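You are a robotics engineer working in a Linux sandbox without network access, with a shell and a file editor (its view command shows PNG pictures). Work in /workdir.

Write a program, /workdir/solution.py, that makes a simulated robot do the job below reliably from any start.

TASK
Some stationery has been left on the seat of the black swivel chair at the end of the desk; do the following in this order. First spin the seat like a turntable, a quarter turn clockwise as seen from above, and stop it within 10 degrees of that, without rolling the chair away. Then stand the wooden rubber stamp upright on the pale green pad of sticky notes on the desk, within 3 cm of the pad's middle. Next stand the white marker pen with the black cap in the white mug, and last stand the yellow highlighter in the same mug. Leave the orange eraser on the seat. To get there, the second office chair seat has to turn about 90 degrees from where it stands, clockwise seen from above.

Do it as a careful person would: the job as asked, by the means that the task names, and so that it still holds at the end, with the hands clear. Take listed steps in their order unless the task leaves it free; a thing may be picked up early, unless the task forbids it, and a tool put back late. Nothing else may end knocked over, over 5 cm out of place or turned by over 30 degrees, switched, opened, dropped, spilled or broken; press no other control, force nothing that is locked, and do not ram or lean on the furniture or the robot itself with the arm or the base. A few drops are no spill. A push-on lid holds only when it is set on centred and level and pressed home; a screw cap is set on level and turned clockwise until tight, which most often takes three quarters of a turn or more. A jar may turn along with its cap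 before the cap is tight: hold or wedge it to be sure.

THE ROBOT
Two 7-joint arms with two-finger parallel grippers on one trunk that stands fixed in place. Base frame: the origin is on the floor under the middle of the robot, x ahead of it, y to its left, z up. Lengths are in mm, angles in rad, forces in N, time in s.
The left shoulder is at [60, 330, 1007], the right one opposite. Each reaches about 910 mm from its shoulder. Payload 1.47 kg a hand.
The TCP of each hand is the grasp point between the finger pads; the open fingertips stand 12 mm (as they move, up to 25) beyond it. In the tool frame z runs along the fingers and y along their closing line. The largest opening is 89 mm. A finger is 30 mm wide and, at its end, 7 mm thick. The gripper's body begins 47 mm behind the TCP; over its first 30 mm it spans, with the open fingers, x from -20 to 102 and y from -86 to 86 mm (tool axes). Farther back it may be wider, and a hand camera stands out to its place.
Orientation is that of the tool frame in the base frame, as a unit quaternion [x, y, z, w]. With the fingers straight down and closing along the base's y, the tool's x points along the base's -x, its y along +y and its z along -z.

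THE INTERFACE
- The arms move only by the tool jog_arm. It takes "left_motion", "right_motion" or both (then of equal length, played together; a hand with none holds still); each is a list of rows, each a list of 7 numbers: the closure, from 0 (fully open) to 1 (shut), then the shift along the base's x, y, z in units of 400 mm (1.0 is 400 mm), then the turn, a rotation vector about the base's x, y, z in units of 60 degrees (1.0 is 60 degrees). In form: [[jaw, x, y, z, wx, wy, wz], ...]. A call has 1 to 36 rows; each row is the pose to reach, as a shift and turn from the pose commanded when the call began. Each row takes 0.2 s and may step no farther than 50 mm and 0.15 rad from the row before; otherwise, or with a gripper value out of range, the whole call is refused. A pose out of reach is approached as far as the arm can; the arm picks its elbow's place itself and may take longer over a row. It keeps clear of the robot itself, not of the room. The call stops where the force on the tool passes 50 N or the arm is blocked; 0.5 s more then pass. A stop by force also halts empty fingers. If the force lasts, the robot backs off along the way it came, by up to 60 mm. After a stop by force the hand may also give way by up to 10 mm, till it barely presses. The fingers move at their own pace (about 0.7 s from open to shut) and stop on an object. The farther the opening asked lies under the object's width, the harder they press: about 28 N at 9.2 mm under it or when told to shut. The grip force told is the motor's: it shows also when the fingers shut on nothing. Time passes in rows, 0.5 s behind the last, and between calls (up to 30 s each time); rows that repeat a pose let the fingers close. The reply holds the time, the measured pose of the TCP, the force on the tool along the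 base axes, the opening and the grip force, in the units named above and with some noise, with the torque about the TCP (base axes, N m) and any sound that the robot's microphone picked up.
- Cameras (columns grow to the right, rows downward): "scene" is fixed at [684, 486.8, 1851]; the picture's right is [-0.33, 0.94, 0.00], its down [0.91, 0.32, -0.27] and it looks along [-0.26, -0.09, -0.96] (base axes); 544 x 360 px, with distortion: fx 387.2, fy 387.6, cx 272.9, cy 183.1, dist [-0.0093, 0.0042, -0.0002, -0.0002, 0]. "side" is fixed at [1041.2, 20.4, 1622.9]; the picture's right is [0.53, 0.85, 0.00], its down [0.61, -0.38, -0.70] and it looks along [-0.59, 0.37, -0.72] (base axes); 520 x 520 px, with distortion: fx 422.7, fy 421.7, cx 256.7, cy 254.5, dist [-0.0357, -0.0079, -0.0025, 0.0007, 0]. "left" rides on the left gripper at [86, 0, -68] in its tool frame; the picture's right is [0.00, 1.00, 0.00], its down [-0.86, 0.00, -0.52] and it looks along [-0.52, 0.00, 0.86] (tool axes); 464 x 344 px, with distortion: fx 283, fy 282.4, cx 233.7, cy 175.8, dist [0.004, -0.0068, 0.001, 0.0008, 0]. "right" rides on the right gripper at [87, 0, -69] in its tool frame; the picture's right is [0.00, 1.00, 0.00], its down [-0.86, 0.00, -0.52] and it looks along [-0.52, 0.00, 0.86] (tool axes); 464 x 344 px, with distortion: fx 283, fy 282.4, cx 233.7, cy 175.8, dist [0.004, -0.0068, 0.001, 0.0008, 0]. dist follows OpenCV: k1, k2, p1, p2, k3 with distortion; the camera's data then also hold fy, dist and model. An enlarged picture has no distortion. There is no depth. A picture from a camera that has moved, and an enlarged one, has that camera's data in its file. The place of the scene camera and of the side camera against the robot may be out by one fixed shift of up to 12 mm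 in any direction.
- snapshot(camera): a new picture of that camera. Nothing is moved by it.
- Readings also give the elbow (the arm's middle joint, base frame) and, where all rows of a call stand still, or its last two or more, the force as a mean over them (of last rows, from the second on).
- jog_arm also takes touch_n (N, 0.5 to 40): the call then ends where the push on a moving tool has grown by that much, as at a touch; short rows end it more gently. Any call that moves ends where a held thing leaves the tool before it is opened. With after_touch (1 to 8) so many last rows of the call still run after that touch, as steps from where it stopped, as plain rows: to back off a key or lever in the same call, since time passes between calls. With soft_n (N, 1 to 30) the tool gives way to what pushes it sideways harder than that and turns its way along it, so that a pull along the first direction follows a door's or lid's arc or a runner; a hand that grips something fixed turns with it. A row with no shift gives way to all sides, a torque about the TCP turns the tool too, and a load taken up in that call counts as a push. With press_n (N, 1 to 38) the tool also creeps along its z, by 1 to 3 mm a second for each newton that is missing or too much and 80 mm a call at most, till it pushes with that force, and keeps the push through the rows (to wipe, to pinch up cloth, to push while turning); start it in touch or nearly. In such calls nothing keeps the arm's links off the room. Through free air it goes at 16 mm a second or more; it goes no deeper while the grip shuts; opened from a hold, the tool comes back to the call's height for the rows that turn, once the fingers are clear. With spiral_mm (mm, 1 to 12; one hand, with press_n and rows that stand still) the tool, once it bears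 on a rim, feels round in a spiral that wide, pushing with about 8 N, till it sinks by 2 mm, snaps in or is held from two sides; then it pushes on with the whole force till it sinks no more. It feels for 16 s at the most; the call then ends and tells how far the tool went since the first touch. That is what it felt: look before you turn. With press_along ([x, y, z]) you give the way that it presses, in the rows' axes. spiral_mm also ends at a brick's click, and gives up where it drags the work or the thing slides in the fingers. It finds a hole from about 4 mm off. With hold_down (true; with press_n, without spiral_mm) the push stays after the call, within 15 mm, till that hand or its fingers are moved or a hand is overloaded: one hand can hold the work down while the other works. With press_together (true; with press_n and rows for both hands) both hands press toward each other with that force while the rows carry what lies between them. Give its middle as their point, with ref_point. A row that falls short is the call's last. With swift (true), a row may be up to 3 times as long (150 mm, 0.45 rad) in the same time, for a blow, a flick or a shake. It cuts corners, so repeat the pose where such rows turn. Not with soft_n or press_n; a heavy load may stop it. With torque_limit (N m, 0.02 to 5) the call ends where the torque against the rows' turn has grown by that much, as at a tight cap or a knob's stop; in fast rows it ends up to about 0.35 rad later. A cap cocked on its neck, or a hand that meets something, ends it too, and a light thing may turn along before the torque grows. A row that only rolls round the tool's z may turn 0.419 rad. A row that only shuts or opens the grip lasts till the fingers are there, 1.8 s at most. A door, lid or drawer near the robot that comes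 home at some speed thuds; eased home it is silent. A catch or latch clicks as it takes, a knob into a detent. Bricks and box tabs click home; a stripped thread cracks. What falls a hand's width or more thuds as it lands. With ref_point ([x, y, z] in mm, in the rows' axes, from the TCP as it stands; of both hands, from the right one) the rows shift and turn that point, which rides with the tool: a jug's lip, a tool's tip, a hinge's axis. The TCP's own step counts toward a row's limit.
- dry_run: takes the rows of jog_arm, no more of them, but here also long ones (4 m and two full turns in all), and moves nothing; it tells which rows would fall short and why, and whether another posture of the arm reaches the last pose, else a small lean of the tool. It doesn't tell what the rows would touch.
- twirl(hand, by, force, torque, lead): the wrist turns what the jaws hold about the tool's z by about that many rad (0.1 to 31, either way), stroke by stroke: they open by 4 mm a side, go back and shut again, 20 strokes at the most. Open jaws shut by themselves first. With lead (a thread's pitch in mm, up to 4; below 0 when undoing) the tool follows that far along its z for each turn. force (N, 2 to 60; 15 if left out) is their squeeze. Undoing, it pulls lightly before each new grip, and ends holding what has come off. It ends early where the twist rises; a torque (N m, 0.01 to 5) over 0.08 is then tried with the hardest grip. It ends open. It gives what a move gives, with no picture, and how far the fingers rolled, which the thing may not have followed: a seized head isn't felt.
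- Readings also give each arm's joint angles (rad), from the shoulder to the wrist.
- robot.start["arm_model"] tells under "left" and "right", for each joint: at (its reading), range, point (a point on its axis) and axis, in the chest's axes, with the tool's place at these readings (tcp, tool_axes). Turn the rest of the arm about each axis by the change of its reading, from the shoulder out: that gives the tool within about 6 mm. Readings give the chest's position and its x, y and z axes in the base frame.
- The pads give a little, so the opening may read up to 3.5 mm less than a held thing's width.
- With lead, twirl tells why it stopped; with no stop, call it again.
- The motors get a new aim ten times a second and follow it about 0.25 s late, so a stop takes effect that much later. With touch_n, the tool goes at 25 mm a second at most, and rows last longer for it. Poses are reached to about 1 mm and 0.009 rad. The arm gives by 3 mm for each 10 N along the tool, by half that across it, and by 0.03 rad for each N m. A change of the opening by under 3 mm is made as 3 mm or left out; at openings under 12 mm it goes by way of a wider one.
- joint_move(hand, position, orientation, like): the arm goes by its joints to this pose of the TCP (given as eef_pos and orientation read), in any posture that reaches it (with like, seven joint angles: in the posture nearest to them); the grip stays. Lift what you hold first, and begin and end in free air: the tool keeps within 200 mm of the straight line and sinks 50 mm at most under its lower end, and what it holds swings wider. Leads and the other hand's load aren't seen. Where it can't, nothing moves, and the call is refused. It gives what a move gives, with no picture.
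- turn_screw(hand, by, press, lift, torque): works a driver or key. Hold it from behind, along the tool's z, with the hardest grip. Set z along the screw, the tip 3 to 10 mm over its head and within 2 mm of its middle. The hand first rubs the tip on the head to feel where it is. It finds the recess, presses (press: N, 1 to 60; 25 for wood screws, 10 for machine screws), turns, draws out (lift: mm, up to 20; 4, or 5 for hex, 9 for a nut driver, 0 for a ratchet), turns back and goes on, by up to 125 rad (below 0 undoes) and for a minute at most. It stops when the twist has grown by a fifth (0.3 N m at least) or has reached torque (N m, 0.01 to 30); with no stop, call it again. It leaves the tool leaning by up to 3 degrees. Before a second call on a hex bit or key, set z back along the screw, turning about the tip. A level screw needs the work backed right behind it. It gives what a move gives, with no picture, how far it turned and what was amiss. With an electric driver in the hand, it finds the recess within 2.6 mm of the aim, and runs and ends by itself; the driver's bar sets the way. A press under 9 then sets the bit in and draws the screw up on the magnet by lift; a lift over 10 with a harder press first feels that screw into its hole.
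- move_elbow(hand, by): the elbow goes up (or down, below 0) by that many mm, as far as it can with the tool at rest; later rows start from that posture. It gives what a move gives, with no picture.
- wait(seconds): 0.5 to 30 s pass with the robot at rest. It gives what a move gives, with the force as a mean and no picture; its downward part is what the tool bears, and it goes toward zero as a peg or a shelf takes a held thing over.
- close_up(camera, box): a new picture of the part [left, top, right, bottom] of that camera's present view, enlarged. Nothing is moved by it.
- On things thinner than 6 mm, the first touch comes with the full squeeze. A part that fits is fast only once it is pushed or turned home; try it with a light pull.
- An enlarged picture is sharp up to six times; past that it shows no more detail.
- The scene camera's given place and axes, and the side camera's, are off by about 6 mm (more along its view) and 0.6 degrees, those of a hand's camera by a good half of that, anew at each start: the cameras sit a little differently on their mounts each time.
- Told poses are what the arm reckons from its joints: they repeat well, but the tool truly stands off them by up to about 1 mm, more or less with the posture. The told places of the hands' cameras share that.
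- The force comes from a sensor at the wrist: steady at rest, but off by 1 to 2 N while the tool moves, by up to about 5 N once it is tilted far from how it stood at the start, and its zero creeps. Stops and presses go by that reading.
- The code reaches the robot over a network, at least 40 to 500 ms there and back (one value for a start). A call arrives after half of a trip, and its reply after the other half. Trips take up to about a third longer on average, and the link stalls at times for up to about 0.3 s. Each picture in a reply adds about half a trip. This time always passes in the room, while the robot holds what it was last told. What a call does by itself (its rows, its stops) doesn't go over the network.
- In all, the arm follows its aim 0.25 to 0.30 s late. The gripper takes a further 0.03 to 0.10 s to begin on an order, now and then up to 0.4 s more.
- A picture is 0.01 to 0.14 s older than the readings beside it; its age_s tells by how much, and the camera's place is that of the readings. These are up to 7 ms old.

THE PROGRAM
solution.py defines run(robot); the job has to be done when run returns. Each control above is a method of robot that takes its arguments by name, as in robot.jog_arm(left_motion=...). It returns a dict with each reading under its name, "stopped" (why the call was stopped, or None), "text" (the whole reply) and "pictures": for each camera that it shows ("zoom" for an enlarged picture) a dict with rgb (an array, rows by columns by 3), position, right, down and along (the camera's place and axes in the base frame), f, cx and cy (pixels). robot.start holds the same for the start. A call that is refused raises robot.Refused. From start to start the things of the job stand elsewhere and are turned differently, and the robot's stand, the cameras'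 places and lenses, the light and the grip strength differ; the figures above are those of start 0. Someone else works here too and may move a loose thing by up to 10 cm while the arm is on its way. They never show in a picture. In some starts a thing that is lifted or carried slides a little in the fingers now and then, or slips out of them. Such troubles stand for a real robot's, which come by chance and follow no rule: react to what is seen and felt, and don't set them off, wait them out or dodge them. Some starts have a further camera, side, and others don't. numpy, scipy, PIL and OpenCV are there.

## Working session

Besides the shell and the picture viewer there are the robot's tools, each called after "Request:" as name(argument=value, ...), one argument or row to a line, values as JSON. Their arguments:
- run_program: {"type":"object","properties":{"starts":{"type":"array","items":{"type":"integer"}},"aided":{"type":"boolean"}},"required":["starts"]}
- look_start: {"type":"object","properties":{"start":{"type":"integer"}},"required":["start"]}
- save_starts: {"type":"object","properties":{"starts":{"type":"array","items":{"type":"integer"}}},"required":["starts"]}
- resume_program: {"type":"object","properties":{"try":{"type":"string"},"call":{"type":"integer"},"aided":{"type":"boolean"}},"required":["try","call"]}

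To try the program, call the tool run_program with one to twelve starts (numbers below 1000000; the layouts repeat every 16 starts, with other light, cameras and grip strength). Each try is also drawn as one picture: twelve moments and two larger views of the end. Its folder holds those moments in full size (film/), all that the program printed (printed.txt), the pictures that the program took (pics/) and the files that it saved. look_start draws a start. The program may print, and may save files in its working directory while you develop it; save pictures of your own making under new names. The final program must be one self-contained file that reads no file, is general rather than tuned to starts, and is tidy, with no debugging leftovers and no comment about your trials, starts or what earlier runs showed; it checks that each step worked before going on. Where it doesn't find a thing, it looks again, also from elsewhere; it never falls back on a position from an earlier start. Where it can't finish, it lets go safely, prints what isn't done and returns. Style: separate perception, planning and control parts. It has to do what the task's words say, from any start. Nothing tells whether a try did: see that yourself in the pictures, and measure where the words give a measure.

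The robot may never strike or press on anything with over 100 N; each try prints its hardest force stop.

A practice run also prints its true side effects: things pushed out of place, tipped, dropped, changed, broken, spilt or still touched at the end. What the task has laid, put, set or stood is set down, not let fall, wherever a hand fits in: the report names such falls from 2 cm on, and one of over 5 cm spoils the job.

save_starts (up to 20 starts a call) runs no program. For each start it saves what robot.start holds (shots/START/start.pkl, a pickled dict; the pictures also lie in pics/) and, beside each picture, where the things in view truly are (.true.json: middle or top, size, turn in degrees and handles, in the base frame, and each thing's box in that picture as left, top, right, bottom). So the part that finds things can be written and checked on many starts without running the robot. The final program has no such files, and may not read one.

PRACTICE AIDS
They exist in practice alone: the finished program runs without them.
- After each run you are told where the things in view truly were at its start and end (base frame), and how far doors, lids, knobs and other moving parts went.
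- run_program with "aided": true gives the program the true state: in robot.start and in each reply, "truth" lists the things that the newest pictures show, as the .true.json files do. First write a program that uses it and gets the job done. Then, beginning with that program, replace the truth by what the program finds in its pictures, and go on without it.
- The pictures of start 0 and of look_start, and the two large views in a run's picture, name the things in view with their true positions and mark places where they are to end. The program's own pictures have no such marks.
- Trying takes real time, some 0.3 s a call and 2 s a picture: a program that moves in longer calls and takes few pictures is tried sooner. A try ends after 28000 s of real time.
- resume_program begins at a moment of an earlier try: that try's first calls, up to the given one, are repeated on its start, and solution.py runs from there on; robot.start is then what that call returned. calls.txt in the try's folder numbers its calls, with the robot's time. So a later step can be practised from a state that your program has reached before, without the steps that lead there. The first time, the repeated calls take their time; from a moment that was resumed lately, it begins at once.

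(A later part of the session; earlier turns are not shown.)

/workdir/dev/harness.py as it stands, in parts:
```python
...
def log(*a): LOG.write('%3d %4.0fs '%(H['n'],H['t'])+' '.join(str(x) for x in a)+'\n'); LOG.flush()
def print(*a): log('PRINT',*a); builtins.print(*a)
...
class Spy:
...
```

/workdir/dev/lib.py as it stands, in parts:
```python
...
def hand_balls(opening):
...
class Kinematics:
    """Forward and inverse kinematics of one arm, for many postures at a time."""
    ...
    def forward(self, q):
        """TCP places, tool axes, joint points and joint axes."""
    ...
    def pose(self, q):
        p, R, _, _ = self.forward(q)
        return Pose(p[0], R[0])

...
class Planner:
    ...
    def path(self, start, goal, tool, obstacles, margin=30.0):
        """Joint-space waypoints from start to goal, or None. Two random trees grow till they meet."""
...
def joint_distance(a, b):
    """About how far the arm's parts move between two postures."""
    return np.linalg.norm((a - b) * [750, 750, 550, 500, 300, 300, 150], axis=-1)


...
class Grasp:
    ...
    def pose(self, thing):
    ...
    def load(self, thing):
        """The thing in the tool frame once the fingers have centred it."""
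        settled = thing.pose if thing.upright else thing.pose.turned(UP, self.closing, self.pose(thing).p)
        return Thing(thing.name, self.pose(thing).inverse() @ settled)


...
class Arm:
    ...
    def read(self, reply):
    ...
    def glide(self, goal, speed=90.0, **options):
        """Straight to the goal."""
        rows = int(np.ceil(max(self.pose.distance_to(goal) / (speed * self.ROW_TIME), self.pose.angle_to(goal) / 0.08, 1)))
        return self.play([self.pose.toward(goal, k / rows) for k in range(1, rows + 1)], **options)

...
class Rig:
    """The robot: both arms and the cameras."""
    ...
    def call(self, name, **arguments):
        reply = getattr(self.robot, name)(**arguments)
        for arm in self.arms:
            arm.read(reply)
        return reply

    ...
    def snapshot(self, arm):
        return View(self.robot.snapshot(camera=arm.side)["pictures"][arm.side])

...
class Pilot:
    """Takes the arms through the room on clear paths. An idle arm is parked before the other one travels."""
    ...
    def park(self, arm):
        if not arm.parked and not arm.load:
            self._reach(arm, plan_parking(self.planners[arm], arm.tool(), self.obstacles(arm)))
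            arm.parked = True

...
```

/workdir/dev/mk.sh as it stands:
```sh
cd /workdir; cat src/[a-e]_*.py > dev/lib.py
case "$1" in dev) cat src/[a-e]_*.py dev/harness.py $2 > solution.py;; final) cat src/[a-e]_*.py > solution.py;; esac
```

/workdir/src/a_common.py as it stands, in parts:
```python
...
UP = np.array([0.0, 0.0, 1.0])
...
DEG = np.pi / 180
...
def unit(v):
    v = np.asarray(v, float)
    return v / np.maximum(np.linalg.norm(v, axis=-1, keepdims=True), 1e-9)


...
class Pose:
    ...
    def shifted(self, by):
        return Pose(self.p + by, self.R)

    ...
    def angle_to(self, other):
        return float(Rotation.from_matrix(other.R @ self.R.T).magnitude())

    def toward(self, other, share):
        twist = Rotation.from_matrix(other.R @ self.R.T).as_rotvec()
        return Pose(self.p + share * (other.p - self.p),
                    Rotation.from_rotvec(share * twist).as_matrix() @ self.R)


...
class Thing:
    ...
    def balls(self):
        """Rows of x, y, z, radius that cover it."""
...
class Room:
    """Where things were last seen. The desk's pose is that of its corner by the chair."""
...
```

View /tmp/a.png

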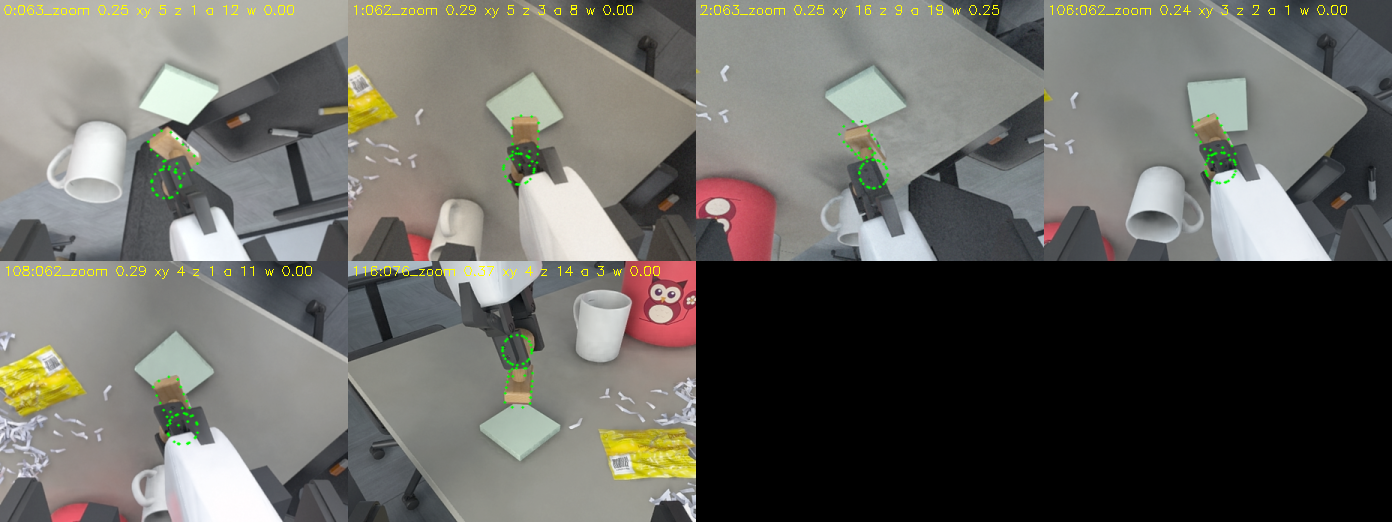

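```bash
cd /workdir; cat > dev/x1.py <<'E'

def run(robot):
    robot=Spy(robot)
    if 'left' not in robot.start['pictures']: robot.start["pictures"]={s:robot.snapshot(camera=s)["pictures"][s] for s in ("left","right")}
    rig=Rig(robot); L,A=rig.arms; room=Room(); P=Pilot(rig,room)
    P.park(L)
    def jm(q,tag=''):
        q=np.array(q,float); pose=A.kin.pose(q)
        kw=dict(hand='right',position=pose.p.tolist(),orientation=Rotation.from_matrix(pose.R).as_quat().tolist(),like=q.tolist())
        try: r=rig.call('joint_move',**kw); log('OK',tag,A.pose.p,np.round(A.q,2).tolist()); return True
        except robot.Refused as e: log('NO',tag); return False
    def creep(q):
        q0=A.q; n=int(np.abs(q-q0).max()/.35)+1
        for k in range(1,n+1):
            qq=q0+(q-q0)*k/n; pose=A.kin.pose(qq)
            try: rig.call('joint_move',hand='right',position=pose.p.tolist(),orientation=Rotation.from_matrix(pose.R).as_quat().tolist(),like=qq.tolist())
            except robot.Refused: pass
        log('crept',np.round(A.q,2).tolist())
    pairs=[([0.03, 0.19, -0.51, 2.18, -1.22, -0.48, 0.88],[-0.03, 0.11, -0.3, 2.11, -0.61, -0.01, 0.44]),
     ([-0.39, 0.13, 0.05, 2.02, -0.39, 0.11, 0.02],[-0.57, 0.16, 0.12, 2.12, -1.35, -0.48, 1.01]),
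     ([1.09, -0.4, -0.7, 2.6, -0.48, 0.75, -2.42],[0.56, -0.08, -0.6, 2.44, -0.67, -0.02, -0.91]),
     ([0.86, -0.09, -0.8, 2.48, -0.58, 0.15, -1.34],[0.76, 0.21, -1.03, 2.34, -0.76, -0.43, -0.2]),
     ([1.06, 0.02, -0.78, 2.32, 0.51, 0.04, -1.57],[0.76, 0.43, -0.6, 2.05, 1.4, -0.69, -0.69])]
    for a,b in pairs:
        creep(np.array(a))
        if not jm(b,'pair'):
            creep(np.array(b))
E
sh dev/mk.sh dev dev/x1.py
```

```text
(no output)
```

Request:
run_program(
  starts=[13],
  aided=true,
)

```text
start 13: the program ran to its end; ended at 47 s after 35 calls; force stops 0; side effects: none; picture: runs/015_start13/film.png
truly, at the start (base frame, mm): second office chair seat middle [600.0, 350.0, 591.0], turned to 90.0 degrees (shut 0.0, open 90.0); rubber stamp middle [761.0, 248.0, 505.0], turned -90.0 degrees; sticky notes middle [462.0, -327.0, 755.0], turned -65.0 degrees; marker pen middle [547.0, 124.0, 475.0], turned -79.0 degrees; mug middle [634.0, -417.0, 797.0], turned 158.0 degrees; highlighter middle [702.0, 337.0, 474.0], turned 102.0 degrees
truly, at the end (base frame, mm): second office chair seat middle [600.0, 350.0, 591.0], turned to 90.0 degrees (shut 0.0, open 90.0); rubber stamp middle [761.0, 248.0, 505.0], turned -90.0 degrees; sticky notes middle [462.0, -327.0, 755.0], turned -65.0 degrees; marker pen middle [547.0, 124.0, 475.0], turned -79.0 degrees; mug middle [634.0, -417.0, 797.0], turned 158.0 degrees; highlighter middle [702.0, 337.0, 474.0], turned 102.0 degrees; green bin ring middle [875.0, -404.0, 938.0], turned -90.0 degrees; red bin middle [875.0, -404.0, 849.0], turned -90.0 degrees; wafer wrapper middle [570.0, -593.0, 756.0], turned -39.0 degrees
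truly, parts that move: second office chair seat turns from 0 (shut) to 90 (open) degrees: 90 at the start, 90 to 90 on the way, 90 at the end
```

```bash
cd /workdir; cat runs/015_start13/log.txt | cut -c1-260
```

```text
  2    3s   at left [ 330.  560. 1247.] cost 0.1
 12   15s crept [0.05, 0.19, -0.53, 2.19, -1.2, -0.48, 0.86]
 13   17s OK pair [ 679.5 -491.8 1051.6] [-0.04, 0.11, -0.29, 2.11, -0.62, -0.01, 0.45]
 15   19s crept [-0.37, 0.13, 0.03, 2.02, -0.36, 0.11, -0.0]
 16   21s OK pair [ 653.6 -421.  1038.4] [-0.55, 0.16, 0.1, 2.13, -1.33, -0.48, 1.0]
 18   24s OFFPATH right 138 from [-0.47, 0.1, 0.1, 2.18, -1.24, -0.35, 0.64] like [-0.22, 0.04, -0.06, 2.22, -1.16, -0.23, 0.31] got [-0.37, 0.04, 0.09, 2.22, -1.17, -0.22, 0.32]
 19   25s OFFPATH right 244 from [-0.37, 0.04, 0.09, 2.22, -1.17, -0.22, 0.32] like [-0.06, -0.01, -0.14, 2.27, -1.08, -0.11, -0.03] got [-0.32, -0.02, 0.13, 2.28, -1.03, -0.1, -0.07]
 26   33s crept [1.07, -0.39, -0.68, 2.6, -0.47, 0.74, -2.43]
 27   36s OK pair [ 603.8 -299.7  979.6] [0.52, -0.08, -0.56, 2.44, -0.64, -0.02, -0.93]
 29   38s crept [0.82, -0.09, -0.76, 2.48, -0.57, 0.15, -1.34]
 30   40s OK pair [ 651.8 -366.5  988.5] [0.75, 0.2, -1.01, 2.35, -0.72, -0.43, -0.24]
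 34   45s OFFPATH right 186 from [0.94, 0.06, -0.81, 2.33, 0.1, -0.08, -1.15] like [1.06, 0.02, -0.78, 2.32, 0.51, 0.04, -1.57] got [0.86, 0.01, -0.58, 2.32, 0.49, 0.04, -1.56]
 34   45s crept [0.86, 0.01, -0.58, 2.32, 0.49, 0.04, -1.56]
 35   47s OK pair [ 652.  -425.9 1028.3] [0.74, 0.42, -0.58, 2.06, 1.38, -0.7, -0.68]
```

```bash
cd /workdir/dev; cat > /tmp/j1.py <<'E'
import sys; sys.path.insert(0,'/workdir/dev')
from recs import *
st=pickle.load(open('/workdir/shots/13/start.pkl','rb'))
K={s:Kinematics(st,s) for s in ('left','right')}
J=pickle.load(open('/workdir/runs/014_start13/jm.pkl','rb'))
# load intervals
iv=[];on=None
for l in open('/workdir/runs/014_start13/log.txt'):
    w=l.split(); 
    if w[2]=='grip' and float(w[3])<40: on=int(w[0])
    if w[2]=='release' and on: iv.append((on,int(w[0]))); on=None
np.set_printoptions(precision=2)
rows=[]
for j in J:
    if j['kw']['hand']!='right' or j['q0'] is None or not any(a<=j['n']<=b for a,b in iv): continue
    k=K['right']; q0=np.array(j['q0']); q1=np.array(j['kw']['like']); s=np.linspace(0,1,21)
    p,R,_,_=k.forward(q0+s[:,None]*(q1-q0)); a,b=Pose(p[0],R[0]),Pose(p[-1],R[-1])
    dev=max(min(a.toward(b,u).angle_to(Pose(p[i],R[i])) for u in s) for i in range(21))/DEG
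    off=max(np.linalg.norm(np.cross(p[i]-p[0],unit(p[-1]-p[0]))) for i in range(21))
    up0=R[0].T@UP; tilt=np.arccos(np.clip((R@up0)[:,2],-1,1))/DEG
    rows.append((j['q'] is None,j['n'],dev,off,min(p[0,2],p[-1,2])-p[:,2].min(),a.angle_to(b)/DEG,tilt.max()-tilt[-1],tilt[-1],np.abs(q1-q0).max(),q0[5],q1[5]))
for r in sorted(rows,key=lambda r:(r[0],r[2])): print(r[0],r[1],np.array(r[2:]))
E
python3 /tmp/j1.py | awk 'NR%1==0' | tail -75
```

```text
False 752 [ 2.46  3.93  0.   33.66  0.   13.18  0.94 -0.12 -1.05]
False 659 [ 2.56  5.76  0.   33.76  0.   12.27  0.92 -0.05 -0.97]
False 135 [ 2.59 11.16  0.   17.21  0.   12.73  0.95  0.11  0.31]
False 261 [  2.62   3.74   0.   109.95   0.    54.37   1.21   0.89   0.58]
False 587 [ 2.65 19.37  0.   85.88  0.   50.86  0.75  1.14  1.68]
False 395 [ 2.75  1.61  0.01 42.52  0.    8.71  0.82  0.93  1.34]
False 776 [ 2.8   3.39  0.   33.52  0.   12.61  0.94 -0.11 -1.05]
False 394 [ 2.82  1.61  0.   35.39  0.   11.99  0.82  0.51  0.93]
False 609 [ 2.84 14.82  0.   21.34  0.   21.17  0.56 -0.26 -0.79]
False 684 [ 2.85  5.86  0.   34.32  0.   12.25  0.94 -0.04 -0.98]
False 801 [ 2.85  5.35  0.   33.87  0.   12.4   0.96 -0.09 -1.05]
False 86 [  2.93  48.3    0.   100.39   0.    50.06   0.9    0.17  -0.15]
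False 182 [ 3.12 10.93  0.   42.3   0.   33.09  0.94 -0.04 -0.51]
False 262 [  3.2   17.06   0.   116.4    0.    62.71   1.21   0.58   0.27]
False 506 [ 3.21 10.88  0.   73.38  0.   32.44  1.1   0.73  0.15]
False 180 [ 3.27 11.04  0.   74.52  0.   32.2   1.11  0.75  0.16]
False 411 [ 3.33  9.96  0.   46.06  0.   32.49  0.86  0.88  0.57]
False 217 [ 3.41  2.6   0.   39.72  0.   15.37  1.13  0.68  0.82]
False 136 [ 3.42 11.75  7.69 25.22  0.   19.09  0.95  0.3   0.52]
False 471 [ 3.58  5.11  3.3  54.68  0.   20.43  1.13  1.28  1.3 ]
False 470 [ 3.59  2.64  0.   54.98  0.   31.13  1.13  1.26  1.28]
False 472 [ 3.66  2.64  0.   55.56  0.   29.26  1.13  1.29  1.31]
False 183 [ 3.72 13.37  0.   34.01  0.   33.86  0.98 -0.5  -0.97]
False 218 [ 3.83  2.59  0.13 44.66  0.   12.08  1.13  0.81  0.95]
False 410 [ 4.02  7.24  0.   42.1   0.   40.37  0.85  1.18  0.87]
False 725 [ 4.26 28.3   0.   44.35  0.   40.87  0.65  1.11  0.46]
False 487 [  4.67  18.5    0.   124.82   0.    69.62   1.41   0.81   0.28]
False 486 [  4.89  16.73   0.   120.43   0.    59.5    1.41   1.32   0.8 ]
False 124 [ 5.03  7.15  2.14 44.73  4.16  0.52  1.4   0.55  0.7 ]
False 349 [ 5.25 21.07  0.   33.78  0.   32.8   0.72 -0.37  0.24]
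False 350 [ 5.36 17.67  0.   31.48  0.   20.93  0.73  0.23  0.84]
False 821 [ 5.54 14.43  0.   46.03  0.   45.37  0.83  0.81  1.32]
False 705 [ 5.61  9.35  0.   51.75  0.   50.72  0.85  1.33  1.83]
False 704 [ 5.64 15.    0.   46.2   0.   45.62  0.85  0.83  1.33]
False 822 [ 5.65  9.3   0.   52.03  0.   50.93  0.84  1.32  1.82]
False 283 [ 5.71 19.54  0.   36.56  0.   35.75  1.47 -0.47 -0.98]
False 332 [ 5.96 15.98  0.   73.9   0.   47.18  1.11  0.87  0.04]
False 624 [ 6.    9.77  0.83 40.13  0.   19.02  0.85  0.1   0.83]
False 194 [ 6.27 14.91  0.   25.91  0.   16.35  0.92 -0.92 -0.24]
False 623 [ 6.45  8.6   0.   27.28  0.   27.13  0.85 -0.64  0.1 ]
False 134 [ 6.57 19.27  1.41 35.1   0.   23.9   0.96  0.7   0.11]
False 374 [ 6.71 13.24 15.89 49.97  3.24  2.33  1.23  0.84  0.37]
False 282 [ 6.8  16.99  4.88 53.78  0.   27.81  1.44  0.04 -0.47]
False 431 [ 6.85 16.7   0.   98.55  0.   46.63  1.45  0.79  0.  ]
False 523 [ 7.01 55.21  0.   53.98  0.   39.74  0.7  -0.14  0.53]
False 740 [ 7.43 15.96  0.   32.35  0.   31.33  0.91 -0.76  0.02]
False 741 [ 7.51 18.36  9.88 42.6   0.   20.24  0.95  0.03  0.8 ]
False 524 [ 8.05 30.09  0.   41.91  0.   40.95  0.71  0.53  1.19]
False 195 [11.78 25.64 18.98 52.16  1.53 22.33  1.37 -0.24  0.65]
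True 431 [ 1.99  6.57  0.   48.54  0.   37.81  0.9   0.   -0.51]
True 86 [  2.07  67.41   0.   101.07   0.    51.93   1.01  -0.16  -0.48]
True 102 [ 2.45  4.15  0.   20.36  0.    4.27  0.5  -0.48  0.02]
True 102 [ 3.18  5.25  0.   17.04  0.    5.25  0.6  -0.48 -0.01]
True 102 [ 3.28  5.26  0.   17.26  0.    5.62  0.61 -0.48 -0.01]
True 102 [ 3.34  5.32  0.   17.4   0.    5.87  0.61 -0.48 -0.01]
True 102 [ 3.43  5.47  0.   17.65  0.    6.27  0.62 -0.48 -0.01]
True 446 [ 3.54 24.45  4.37 27.05  0.   20.68  0.81 -0.7   0.11]
True 180 [ 3.77  8.4   0.   61.98  0.   44.38  1.14  0.15 -0.43]
True 506 [ 3.79  8.47  0.   61.43  0.   44.18  1.14  0.14 -0.43]
True 180 [ 4.1  10.84  0.   65.43  0.   45.98  1.21  0.15 -0.51]
True 281 [  4.38  46.39   0.   104.48   0.    55.82   0.9    0.04  -0.69]
True 180 [ 5.33  6.55  0.   53.7   0.   42.89  1.08  0.15 -0.41]
True 332 [ 5.83 19.78  0.   64.82  0.   60.09  1.11  0.05 -0.79]
True 431 [ 6.4  18.17  0.   84.9   0.   71.24  1.48  0.   -0.79]
True 134 [ 7.14 19.52  0.   25.78  0.   20.94  0.99  0.11 -0.48]
True 280 [ 7.22 15.64  0.   97.94  0.   46.53  1.49  0.75 -0.02]
True 505 [ 7.25 15.51  0.   97.56  0.   46.61  1.49  0.73 -0.03]
True 179 [ 7.42 15.49  0.   99.07  0.   46.46  1.51  0.75 -0.02]
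True 622 [ 7.62 13.11  0.   30.06  0.   29.4   0.92 -0.64  0.13]
True 622 [ 7.84 14.    0.   30.83  0.   30.05  0.93 -0.64  0.14]
True 622 [ 8.32 16.08  0.   32.8   0.   31.72  0.95 -0.64  0.16]
True 134 [ 8.68 23.1   0.   25.78  0.   20.94  1.07  0.11 -0.58]
True 739 [ 8.76 20.93  0.   35.7   0.   33.59  0.98 -0.76  0.06]
True 739 [ 8.9  21.45  0.   36.16  0.   33.94  0.99 -0.76  0.06]
True 739 [ 9.51 23.85  0.   38.57  0.   35.83  1.02 -0.76  0.09]
```

```bash
cd /workdir/dev; cat >> /tmp/j1.py <<'E'
print('-----')
np.set_printoptions(precision=2)
for j in J:
    if j['kw']['hand']!='right' or j['q0'] is None or not any(a<=j['n']<=b for a,b in iv): continue
    k=K['right']; q0=np.array(j['q0']); q1=np.array(j['kw']['like']); s=np.linspace(0,1,21)
    if min(q0[5],q1[5])>0.2: continue
    p,R,pts,_=k.forward(q0+s[:,None]*(q1-q0))
    print('REF' if j['q'] is None else 'ok ',j['n'],p[0].round().astype(int),p[-1].round().astype(int),q0[4:],q1[4:],'zz %.2f %.2f'%(R[0][2,2],R[-1][2,2]),'xz %.2f %.2f'%(R[0][2,0],R[-1][2,0]))
E
python3 /tmp/j1.py | sed -n '/-----/,$p' | head -70
```

```text
-----
ok  86 [400 267 617] [690  36 887] [-0.43  0.17 -1.83] [ 0.47 -0.15 -1.43] zz -0.92 -0.66 xz -0.33 0.33
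REF 86 [689  35 887] [ 649 -423 1035] [ 0.37 -0.16 -1.32] [ 1.37 -0.48 -1.02] zz -0.66 -0.50 xz 0.33 0.87
ok  87 [689  35 887] [645  60 999] [ 0.37 -0.16 -1.32] [ 0.25 -0.21 -0.84] zz -0.66 -0.55 xz 0.33 0.68
ok  88 [644  60 999] [ 735 -191 1076] [ 0.52 -0.2  -1.1 ] [-0.43 -0.39 -0.01] zz -0.55 -0.37 xz 0.68 0.85
ok  89 [ 734 -191 1077] [ 649 -424 1035] [-0.39 -0.38 -0.05] [-1.37 -0.58  1.09] zz -0.37 -0.50 xz 0.85 0.87
ok  102 [ 647 -421 1034] [ 649 -439 1004] [-1.32 -0.56  1.05] [-1.26 -0.48  0.92] zz -0.50 -0.55 xz 0.87 0.83
REF 102 [ 648 -439 1003] [ 679 -486 1049] [-1.22 -0.48  0.88] [-0.61 -0.01  0.44] zz -0.55 -0.60 xz 0.83 0.78
REF 102 [ 648 -439 1003] [ 679 -486 1051] [-1.22 -0.48  0.88] [-0.6  -0.01  0.43] zz -0.55 -0.59 xz 0.83 0.78
REF 102 [ 648 -439 1003] [ 679 -486 1048] [-1.22 -0.48  0.88] [-0.61 -0.01  0.44] zz -0.55 -0.60 xz 0.83 0.78
REF 102 [ 648 -439 1003] [ 679 -486 1046] [-1.22 -0.48  0.88] [-0.62 -0.01  0.45] zz -0.55 -0.60 xz 0.83 0.79
REF 102 [ 648 -439 1003] [ 681 -472 1043] [-1.22 -0.48  0.88] [-0.77  0.02  0.7 ] zz -0.55 -0.60 xz 0.83 0.79
ok  103 [ 648 -439 1003] [ 681 -472 1041] [-1.22 -0.48  0.88] [-0.78  0.02  0.71] zz -0.55 -0.61 xz 0.83 0.79
ok  104 [ 680 -472 1041] [ 652 -427 1040] [-0.78  0.02  0.71] [-0.33  0.53  0.53] zz -0.61 -0.82 xz 0.79 0.57
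ok  134 [ 654 -425 1034] [ 683 -534 1067] [ 0.48  0.7  -0.9 ] [-0.44  0.11  0.05] zz -0.84 -0.63 xz 0.54 0.71
REF 134 [ 683 -534 1068] [ 653 -425 1035] [-0.39  0.11  0.02] [-1.35 -0.48  1.01] zz -0.63 -0.50 xz 0.72 0.87
REF 134 [ 683 -534 1068] [ 653 -425 1035] [-0.39  0.11  0.02] [-1.35 -0.58  1.09] zz -0.63 -0.50 xz 0.72 0.87
ok  135 [ 683 -534 1068] [ 651 -509 1029] [-0.39  0.11  0.02] [ 0.56  0.31 -0.91] zz -0.63 -0.74 xz 0.72 0.67
REF 179 [ 414 -195  899] [ 605 -299  980] [-0.48  0.75 -2.42] [-0.67 -0.02 -0.91] zz -0.99 -0.71 xz -0.17 0.05
ok  180 [ 414 -195  899] [ 571 -272  932] [-0.48  0.75 -2.42] [-0.62  0.16 -1.31] zz -0.99 -0.83 xz -0.17 -0.20
REF 180 [ 571 -272  932] [ 651 -368  988] [-0.58  0.15 -1.34] [-0.76 -0.43 -0.2 ] zz -0.82 -0.55 xz -0.19 0.50
REF 180 [ 571 -272  932] [ 658 -387  979] [-0.58  0.15 -1.34] [-0.73 -0.51 -0.12] zz -0.82 -0.53 xz -0.19 0.52
REF 180 [ 571 -272  932] [ 668 -352 1019] [-0.58  0.15 -1.34] [-0.93 -0.41 -0.25] zz -0.82 -0.51 xz -0.19 0.43
ok  181 [ 571 -272  932] [ 569 -462  906] [-0.58  0.15 -1.34] [-0.56 -0.05 -0.62] zz -0.82 -0.79 xz -0.19 0.18
ok  182 [ 569 -462  907] [ 623 -490  962] [-0.6  -0.04 -0.58] [-0.66 -0.51  0.35] zz -0.79 -0.55 xz 0.18 0.68
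ok  183 [ 624 -490  963] [ 655 -426 1029] [-0.63 -0.5   0.31] [-0.72 -0.97  1.29] zz -0.55 -0.34 xz 0.68 0.94
ok  194 [ 654 -427 1029] [ 662 -574  996] [-0.7  -0.92  1.2 ] [-0.09 -0.24  0.28] zz -0.34 -0.54 xz 0.94 0.82
ok  195 [ 662 -574  996] [ 663 -423 1027] [-0.12 -0.24  0.31] [ 0.68  0.65 -1.05] zz -0.54 -0.80 xz 0.83 0.60
ok  235 [ 662 -436 1031] [ 713 -460 1016] [-0.55  0.93  1.27] [-0.73  0.1   0.96] zz -0.84 -0.65 xz 0.55 0.76
ok  236 [ 713 -460 1016] [ 665 -427 1026] [-0.73  0.1   0.96] [-0.9  -0.73  0.64] zz -0.65 -0.37 xz 0.76 0.93
ok  250 [ 657 -425 1028] [ 657 -438  974] [-0.9  -0.74  0.61] [-0.89 -0.6   0.58] zz -0.36 -0.50 xz 0.93 0.86
ok  251 [ 657 -438  974] [ 694 -456  980] [-0.88 -0.59  0.56] [-0.73  0.15  0.94] zz -0.50 -0.71 xz 0.86 0.71
ok  252 [ 693 -456  981] [ 653 -429 1015] [-0.72  0.15  0.94] [-0.58  0.89  1.32] zz -0.71 -0.83 xz 0.71 0.55
REF 280 [ 414 -195  898] [ 603 -299  978] [-0.48  0.75 -2.38] [-0.67 -0.02 -0.89] zz -0.98 -0.71 xz -0.17 0.06
ok  281 [ 414 -195  898] [ 625 -203  989] [-0.48  0.75 -2.38] [ 0.46  0.03 -1.54] zz -0.98 -0.71 xz -0.17 0.33
REF 281 [ 624 -203  989] [ 652 -428 1029] [ 0.51  0.04 -1.57] [ 1.4  -0.69 -0.69] zz -0.71 -0.34 xz 0.34 0.94
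ok  282 [ 624 -203  989] [ 684 -395 1013] [ 0.51  0.04 -1.57] [-0.11 -0.47 -0.14] zz -0.71 -0.42 xz 0.34 0.71
ok  283 [ 684 -395 1014] [ 652 -427 1029] [-0.08 -0.47 -0.17] [-0.72 -0.98  1.3 ] zz -0.41 -0.34 xz 0.71 0.94
ok  294 [ 653 -426 1030] [ 636 -465  976] [-0.71 -0.94  1.21] [-0.71 -0.8   1.21] zz -0.34 -0.45 xz 0.94 0.89
ok  295 [ 635 -464  975] [ 685 -485  975] [-0.7  -0.79  1.16] [-0.54  0.02  1.18] zz -0.45 -0.59 xz 0.89 0.80
ok  296 [ 685 -484  975] [ 654 -431 1022] [-0.56  0.01  1.2 ] [-0.38  0.82  1.2 ] zz -0.59 -0.82 xz 0.81 0.57
ok  332 [ 510 -205  898] [ 662 -340  956] [-0.18  0.87 -1.62] [-0.52  0.04 -0.51] zz -0.98 -0.74 xz -0.17 0.27
REF 332 [ 662 -340  955] [ 655 -427 1029] [-0.52  0.05 -0.51] [-0.85 -0.79  0.6 ] zz -0.74 -0.34 xz 0.26 0.94
ok  333 [ 662 -340  955] [ 710 -356 1051] [-0.52  0.05 -0.51] [ 0.35 -0.35 -0.47] zz -0.74 -0.44 xz 0.26 0.85
ok  334 [ 710 -356 1051] [ 701 -397 1054] [ 0.36 -0.35 -0.47] [ 0.88 -0.52 -0.59] zz -0.44 -0.35 xz 0.85 0.93
ok  335 [ 701 -398 1056] [ 655 -429 1029] [ 0.89 -0.52 -0.59] [ 1.41 -0.69 -0.7 ] zz -0.35 -0.34 xz 0.93 0.94
ok  348 [ 655 -428 1029] [ 622 -662 1243] [ 1.42 -0.69 -0.72] [ 0.47 -0.36 -0.24] zz -0.35 -0.14 xz 0.94 0.99
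ok  349 [ 622 -662 1243] [ 706 -496 1123] [ 0.48 -0.37 -0.27] [0.05 0.24 0.46] zz -0.14 -0.62 xz 0.99 0.75
ok  431 [ 393 -193  898] [ 594 -291  981] [-0.55  0.79 -2.3 ] [-0.7   0.   -0.85] zz -0.98 -0.71 xz -0.17 0.08
REF 431 [ 594 -291  982] [ 654 -428 1029] [-0.66  0.   -0.89] [-0.85 -0.79  0.6 ] zz -0.71 -0.34 xz 0.08 0.94
REF 431 [ 594 -291  982] [ 651 -379  996] [-0.66  0.   -0.89] [-0.78 -0.51  0.02] zz -0.71 -0.51 xz 0.08 0.68
ok  432 [ 594 -291  982] [ 668 -310 1031] [-0.66  0.   -0.89] [ 0.03 -0.23 -0.82] zz -0.71 -0.55 xz 0.08 0.56
ok  433 [ 669 -311 1031] [ 696 -373 1054] [-0.12 -0.23 -0.68] [ 0.72 -0.46 -0.76] zz -0.55 -0.39 xz 0.56 0.86
ok  434 [ 696 -372 1055] [ 654 -430 1029] [ 0.71 -0.46 -0.75] [ 1.41 -0.69 -0.7 ] zz -0.38 -0.34 xz 0.86 0.94
REF 446 [ 653 -429 1029] [ 618 -681 1014] [ 1.4 -0.7 -0.7] [ 1.32  0.11 -1.39] zz -0.34 -0.61 xz 0.94 0.77
ok  447 [ 653 -429 1029] [ 663 -553  998] [ 1.4 -0.7 -0.7] [ 1.31 -0.31 -1.02] zz -0.34 -0.54 xz 0.94 0.84
ok  448 [ 663 -552  999] [ 630 -664  992] [ 1.27 -0.33 -0.98] [ 1.23  0.07 -1.34] zz -0.53 -0.64 xz 0.84 0.76
ok  449 [ 630 -664  993] [ 707 -514 1005] [ 1.22  0.07 -1.34] [ 0.88  0.67 -1.49] zz -0.64 -0.73 xz 0.76 0.68
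REF 505 [ 422 -195  899] [ 608 -303  978] [-0.46  0.73 -2.39] [-0.65 -0.03 -0.9 ] zz -0.98 -0.71 xz -0.18 0.06
ok  506 [ 422 -195  899] [ 575 -275  931] [-0.46  0.73 -2.39] [-0.6   0.15 -1.29] zz -0.98 -0.82 xz -0.18 -0.19
REF 506 [ 575 -274  931] [ 653 -371  987] [-0.56  0.14 -1.33] [-0.75 -0.43 -0.19] zz -0.82 -0.55 xz -0.19 0.50
ok  507 [ 575 -274  931] [ 686 -316 1025] [-0.56  0.14 -1.33] [ 0.42 -0.27 -1.01] zz -0.82 -0.52 xz -0.19 0.59
ok  508 [ 686 -315 1025] [ 653 -431 1029] [ 0.34 -0.27 -0.93] [ 1.41 -0.69 -0.7 ] zz -0.52 -0.34 xz 0.59 0.94
ok  521 [ 653 -431 1029] [ 607 -696 1208] [ 1.4  -0.7  -0.69] [ 1.26 -0.42 -0.22] zz -0.34 -0.17 xz 0.94 0.79
ok  522 [ 608 -695 1208] [ 380 -898 1387] [ 1.25 -0.43 -0.22] [ 1.11 -0.13  0.25] zz -0.16 0.00 xz 0.80 0.42
ok  523 [ 381 -898 1387] [ 690 -629 1199] [ 1.11 -0.14  0.26] [0.41 0.53 0.88] zz 0.01 -0.62 xz 0.42 0.43
ok  608 [ 667 -180 1060] [ 704 -335 1057] [-0.13  0.27 -0.35] [-0.49 -0.26  0.12] zz -0.72 -0.49 xz 0.59 0.81
ok  609 [ 704 -334 1058] [ 653 -429 1029] [-0.4  -0.26  0.03] [-0.85 -0.79  0.6 ] zz -0.48 -0.34 xz 0.82 0.94
ok  622 [ 656 -428 1027] [ 649 -449  974] [-0.9  -0.73  0.64] [-0.85 -0.64  0.53] zz -0.37 -0.49 xz 0.93 0.87
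REF 622 [ 649 -449  974] [ 663 -567  983] [-0.84 -0.64  0.52] [-0.11  0.14 -0.41] zz -0.49 -0.75 xz 0.87 0.55
```

```bash
cd /workdir; python3 - <<'E'
s=open('dev/x1.py').read()
s=s.replace("""    for a,b in pairs:
        creep(np.array(a))
        if not jm(b,'pair'):
            creep(np.array(b))""","""    A.closure=1.0
    A.glide(A.pose.shifted(80*UP))
    for dq in (0.75,0):
      for a,b in pairs:
        a=np.array(a); b=np.array(b); a[0]+=dq; b[0]+=dq
        if dq and max(a[0],b[0])>1.3: a[0]-=.4; b[0]-=.4
        creep(a)
        if not jm(b,'pair'):
            creep(b)""").replace("    P.park(L)\n","")
open('dev/x1.py','w').write(s)
E
sh dev/mk.sh dev dev/x1.py
```

```text
(no output)
```

Request:
resume_program(
  try="011_start13",
  call=110,
  aided=true,
)

```text
start 13: the program ran to its end; ended at 294 s after 95 calls; force stops 0; side effects: marker is still touched; picture: runs/016_start13/film.png
truly, at the start (base frame, mm): second office chair seat middle [600.0, 350.0, 591.0], turned to 90.0 degrees (shut 0.0, open 90.0); rubber stamp middle [761.0, 248.0, 505.0], turned -90.0 degrees; sticky notes middle [462.0, -327.0, 755.0], turned -65.0 degrees; marker pen middle [547.0, 124.0, 475.0], turned -79.0 degrees; mug middle [634.0, -417.0, 797.0], turned 158.0 degrees; highlighter middle [702.0, 337.0, 474.0], turned 102.0 degrees
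truly, at the end (base frame, mm): second office chair seat middle [700.0, 249.0, 591.0], turned to -0.5 degrees (shut 0.0, open 90.0); rubber stamp middle [463.0, -324.0, 799.0], turned -170.0 degrees; sticky notes middle [462.0, -327.0, 755.0], turned -65.0 degrees; marker pen middle [671.0, -444.0, 968.0], turned 77.0 degrees; mug middle [634.0, -417.0, 797.0], turned 158.0 degrees; highlighter middle [686.0, 147.0, 474.0], turned 11.0 degrees; green bin ring middle [875.0, -404.0, 938.0], turned -90.0 degrees; red bin middle [875.0, -404.0, 849.0], turned -90.0 degrees; wafer wrapper middle [570.0, -593.0, 756.0], turned -39.0 degrees; pink star cap middle [1078.0, -284.0, 994.0], turned -90.0 degrees
truly, parts that move: second office chair seat turns from 0 (shut) to 90 (open) degrees: 90 at the start, -0.5 to 90 on the way, -0.5 at the end
```

```bash
cd /workdir; cat runs/016_start13/log.txt | cut -c1-220
```

```text
  7  197s crept [0.68, 0.18, -0.4, 2.19, -1.2, -0.46, 0.85]
  7  197s REFUSED joint_move right [ 623.6  -26.  1051.4] it found no way there; nothing moved from [0.68, 0.18, -0.4, 2.19, -1.2, -0.46, 0.85] like [0.72, 0.11, -0.3, 2.11, -0.61, -0.01, 0.44]
  7  197s NO pair
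  9  200s crept [0.68, 0.11, -0.26, 2.11, -0.62, -0.01, 0.44]
 11  202s crept [0.38, 0.13, 0.03, 2.02, -0.37, 0.11, 0.0]
 11  202s REFUSED joint_move right [ 556.8    7.7 1038.3] it found no way there; nothing moved from [0.38, 0.13, 0.03, 2.02, -0.37, 0.11, 0.0] like [0.18, 0.16, 0.12, 2.12, -1.35, -0.48, 1.01]
 11  202s NO pair
 14  206s crept [0.12, 0.16, 0.19, 2.13, -1.33, -0.47, 0.98]
 17  210s OFFPATH right 212 from [0.26, 0.05, 0.14, 2.21, -1.22, -0.21, 0.36] like [0.51, -0.01, -0.08, 2.27, -1.07, -0.1, -0.04] got [0.29, -0.0, 0.14, 2.26, -1.17, -0.11, 0.05]
 24  218s crept [1.39, -0.39, -0.65, 2.6, -0.45, 0.74, -2.44]
 24  218s REFUSED joint_move right [ 560.6 -114.5  980.2] it found no way there; nothing moved from [1.39, -0.39, -0.65, 2.6, -0.45, 0.74, -2.44] like [0.91, -0.08, -0.6, 2.44, -0.67, -0.02, -0.91]
 24  218s NO pair
 29  224s crept [0.82, -0.08, -0.51, 2.45, -0.64, -0.03, -0.93]
 31  226s crept [1.16, -0.08, -0.75, 2.48, -0.58, 0.14, -1.34]
 31  226s REFUSED joint_move right [ 628.4 -161.1  988.5] it found no way there; nothing moved from [1.16, -0.08, -0.75, 2.48, -0.58, 0.14, -1.34] like [1.11, 0.21, -1.03, 2.34, -0.76, -0.43, -0.2]
 31  226s NO pair
 35  231s crept [1.08, 0.2, -0.98, 2.35, -0.73, -0.42, -0.24]
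 39  236s OFFPATH right 209 from [1.3, 0.06, -0.82, 2.33, 0.09, -0.07, -1.13] like [1.41, 0.02, -0.78, 2.32, 0.51, 0.04, -1.57] got [1.18, 0.02, -0.56, 2.32, 0.45, 0.04, -1.52]
 39  236s crept [1.18, 0.02, -0.56, 2.32, 0.45, 0.04, -1.52]
 39  236s REFUSED joint_move right [ 649.2 -216.6 1028.5] it found no way there; nothing moved from [1.18, 0.02, -0.56, 2.32, 0.45, 0.04, -1.52] like [1.11, 0.43, -0.6, 2.05, 1.4, -0.69, -0.69]
 39  236s NO pair
 42  239s crept [1.11, 0.43, -0.6, 2.05, 1.4, -0.69, -0.69]
 50  250s crept [0.04, 0.19, -0.52, 2.18, -1.21, -0.49, 0.87]
 50  250s REFUSED joint_move right [ 679.4 -491.8 1051.4] it found no way there; nothing moved from [0.04, 0.19, -0.52, 2.18, -1.21, -0.49, 0.87] like [-0.03, 0.11, -0.3, 2.11, -0.61, -0.01, 0.44]
 50  250s NO pair
 52  253s crept [-0.03, 0.11, -0.3, 2.11, -0.61, -0.02, 0.44]
 54  255s crept [-0.35, 0.13, 0.01, 2.02, -0.38, 0.11, 0.01]
 54  255s REFUSED joint_move right [ 653.6 -421.6 1038.3] it found no way there; nothing moved from [-0.35, 0.13, 0.01, 2.02, -0.38, 0.11, 0.01] like [-0.57, 0.16, 0.12, 2.12, -1.35, -0.48, 1.01]
 54  255s NO pair
 57  259s crept [-0.57, 0.16, 0.12, 2.12, -1.35, -0.48, 1.0]
 59  262s OFFPATH right 142 from [-0.48, 0.1, 0.12, 2.18, -1.23, -0.36, 0.63] like [-0.24, 0.05, -0.04, 2.22, -1.17, -0.24, 0.32] got [-0.39, 0.05, 0.11, 2.21, -1.21, -0.22, 0.36]
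 60  263s OFFPATH right 258 from [-0.39, 0.05, 0.11, 2.21, -1.21, -0.22, 0.36] like [-0.07, -0.01, -0.12, 2.27, -1.09, -0.11, -0.02] got [-0.35, -0.0, 0.15, 2.25, -1.18, -0.11, 0.07]
 67  272s crept [1.06, -0.39, -0.67, 2.6, -0.47, 0.74, -2.43]
 67  272s REFUSED joint_move right [ 604.1 -299.2  980.2] it found no way there; nothing moved from [1.06, -0.39, -0.67, 2.6, -0.47, 0.74, -2.43] like [0.56, -0.08, -0.6, 2.44, -0.67, -0.02, -0.91]
 67  272s NO pair
 72  278s crept [0.52, -0.08, -0.56, 2.45, -0.62, -0.03, -0.96]
 74  280s crept [0.81, -0.09, -0.75, 2.48, -0.56, 0.14, -1.35]
 74  280s REFUSED joint_move right [ 651.8 -366.2  988.5] it found no way there; nothing moved from [0.81, -0.09, -0.75, 2.48, -0.56, 0.14, -1.35] like [0.76, 0.21, -1.03, 2.34, -0.76, -0.43, -0.2]
 74  280s NO pair
 78  285s crept [0.72, 0.2, -0.98, 2.34, -0.74, -0.43, -0.23]
 82  290s OFFPATH right 216 from [0.98, 0.06, -0.86, 2.33, 0.04, -0.08, -1.1] like [1.06, 0.02, -0.78, 2.32, 0.51, 0.04, -1.57] got [0.83, 0.02, -0.55, 2.32, 0.48, 0.04, -1.54]
 82  290s crept [0.83, 0.02, -0.55, 2.32, 0.48, 0.04, -1.54]
 82  290s REFUSED joint_move right [ 652.3 -425.5 1028.5] it found no way there; nothing moved from [0.83, 0.02, -0.55, 2.32, 0.48, 0.04, -1.54] like [0.76, 0.43, -0.6, 2.05, 1.4, -0.69, -0.69]
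 82  290s NO pair
 85  294s crept [0.74, 0.42, -0.57, 2.05, 1.4, -0.7, -0.7]
```

```bash
cd /workdir/dev; cat > /tmp/j2.py <<'E'
import sys; sys.path.insert(0,'/workdir/dev')
from recs import *
st=pickle.load(open('/workdir/shots/13/start.pkl','rb'))
K={s:Kinematics(st,s) for s in ('left','right')}
np.set_printoptions(precision=2)
def info(s,q):
    k=K[s]; tool=hand_balls(89.); c,r=k.balls(np.array(q),tool); c=c[0]; n=len(tool)
    d=np.linalg.norm(c[:n,None]-c[None,n+2:],axis=2)-r[:n,None]-r[None,n+2:]
    cam=d[6]
    p,R,pts,ax=k.forward(np.array(q))
    return 'q %s tcp %s elbow %s wrist %s cam-links %s'%(np.array(q),p[0].round().astype(int),pts[0,3].round().astype(int),pts[0,4].round().astype(int),cam.round().astype(int))
for d in sorted(glob.glob('/workdir/runs/'+sys.argv[1]+'/jm.pkl')):
  J=pickle.load(open(d,'rb')); last={}
  for j in J:
    s=j['kw']['hand']
    if j['q'] is not None and joint_distance(np.array(j['q']),np.array(j['kw']['like']))>290:
        print(d.split('/')[-2],j['n'],s); print(' like',info(s,j['kw']['like'])); print(' got ',info(s,j['q']))
        o='left' if s=='right' else 'right'
        if o in last: print(' other',info(o,last[o]))
    if j['q'] is not None: last[s]=j['q']
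E
python3 /tmp/j2.py 014_start13
```

```text
014_start13 4 right
 like q [ 0.19 -1.13 -0.13  2.49 -0.3   0.98  0.24] tcp [ 371 -360 1211] elbow [-178 -382 1178] wrist [ 139 -356 1326] cam-links [268 348 414 473 470 446]
 got  q [-1.06 -0.73  0.28  2.01 -2.42 -1.2   2.42] tcp [ 370 -359 1212] elbow [  -5 -185 1259] wrist [ 224 -396 1422] cam-links [154 220 277 330 319 342]
 other q [ 0.38 -0.37 -0.75  1.44 -0.27  1.97 -2.52] tcp [ 329  560 1247] elbow [   8  389 1294] wrist [ 261  529 1494] cam-links [ 80 129 176 224 188 245]
014_start13 12 left
 like q [ 0.42 -1.26 -0.12  2.62 -0.29  0.98  0.24] tcp [ 350  285 1179] elbow [-178  442 1147] wrist [ 124  338 1293] cam-links [268 348 414 473 470 432]
 got  q [-0.78 -0.82  0.23  2.18 -2.4  -1.16  2.33] tcp [ 350  286 1179] elbow [ -59  196 1244] wrist [ 216  362 1387] cam-links [155 221 278 331 321 329]
 other q [ 0.16 -0.31 -0.62  1.45 -0.19  1.94  0.54] tcp [ 330 -559 1247] elbow [  15 -368 1299] wrist [ 263 -523 1494] cam-links [210 274 329 379 348 400]
014_start13 301 left
 like q [ 0.94  0.67 -0.42  1.95 -0.57 -1.16  0.52] tcp [ 523 -163 1020] elbow [ 207  166 1207] wrist [448  78 967] cam-links [129 166 204 244 289 385]
 got  q [ 1.41  1.07 -1.18  1.88 -0.37 -1.39  1.09] tcp [ 524 -162 1020] elbow [ 151   74 1129] wrist [477  91 999] cam-links [111 147 185 227 273 375]
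 other q [ 0.77  0.28 -0.87  1.82 -0.39  0.83  1.21] tcp [ 654 -431 1023] elbow [ 169 -281 1280] wrist [ 510 -326 1210] cam-links [242 320 384 442 442 495]
014_start13 355 left
 like q [ 0.93  0.68 -0.43  1.93 -0.58 -1.16  0.53] tcp [ 527 -163 1020] elbow [ 209  165 1205] wrist [454  79 968] cam-links [129 167 204 245 289 386]
 got  q [ 1.4   1.07 -1.18  1.87 -0.38 -1.39  1.09] tcp [ 526 -162 1020] elbow [ 154   75 1129] wrist [480  91 998] cam-links [111 147 185 227 273 376]
 other q [ 0.75  0.28 -0.87  1.79 -0.38  0.85  1.19] tcp [ 657 -433 1032] elbow [ 170 -281 1279] wrist [ 513 -327 1218] cam-links [242 320 385 442 442 497]
014_start13 530 left
 like q [-0.02  1.94  1.5   2.1  -0.5  -1.2  -1.63] tcp [ 446 -189  951] elbow [333 283 898] wrist [230 -53 913] cam-links [142 196 246 293 317 379]
 got  q [ 0.12  1.45  1.15  2.04 -0.37 -1.39 -1.09] tcp [ 446 -189  951] elbow [ 346  248 1021] wrist [241 -53 873] cam-links [110 147 185 226 261 342]
 other q [ 0.65  0.48 -0.8   1.5  -0.3   1.2   1.51] tcp [ 655 -433 1031] elbow [ 217 -257 1249] wrist [ 566 -293 1229] cam-links [213 286 347 402 390 457]
014_start13 531 left
 like q [ 0.15  1.92  1.5   1.75 -0.56 -1.06 -1.46] tcp [ 493 -244  926] elbow [324 238 905] wrist [ 279 -109  875] cam-links [153 208 258 306 328 412]
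 got  q [ 0.28  1.52  1.09  1.68 -0.4  -1.23 -0.98] tcp [ 492 -244  926] elbow [330 205 999] wrist [ 292 -106  841] cam-links [126 167 207 249 284 382]
 other q [ 0.65  0.48 -0.8   1.5  -0.3   1.2   1.51] tcp [ 655 -433 1031] elbow [ 217 -257 1249] wrist [ 566 -293 1229] cam-links [213 286 347 402 390 457]
014_start13 537 left
 like q [ 0.73  1.48 -0.8   2.26  0.93 -0.94  1.21] tcp [560 569 799] elbow [304 161 996] wrist [352 420 764] cam-links [162 217 266 313 324 355]
 got  q [ 0.99  1.76 -0.96  2.34  0.82 -0.68  1.6 ] tcp [560 567 799] elbow [251 118 923] wrist [341 430 789] cam-links [187 254 311 363 372 389]
 other q [ 0.65  0.48 -0.8   1.5  -0.3   1.2   1.51] tcp [ 655 -433 1031] elbow [ 217 -257 1249] wrist [ 566 -293 1229] cam-links [213 286 347 402 390 457]
```

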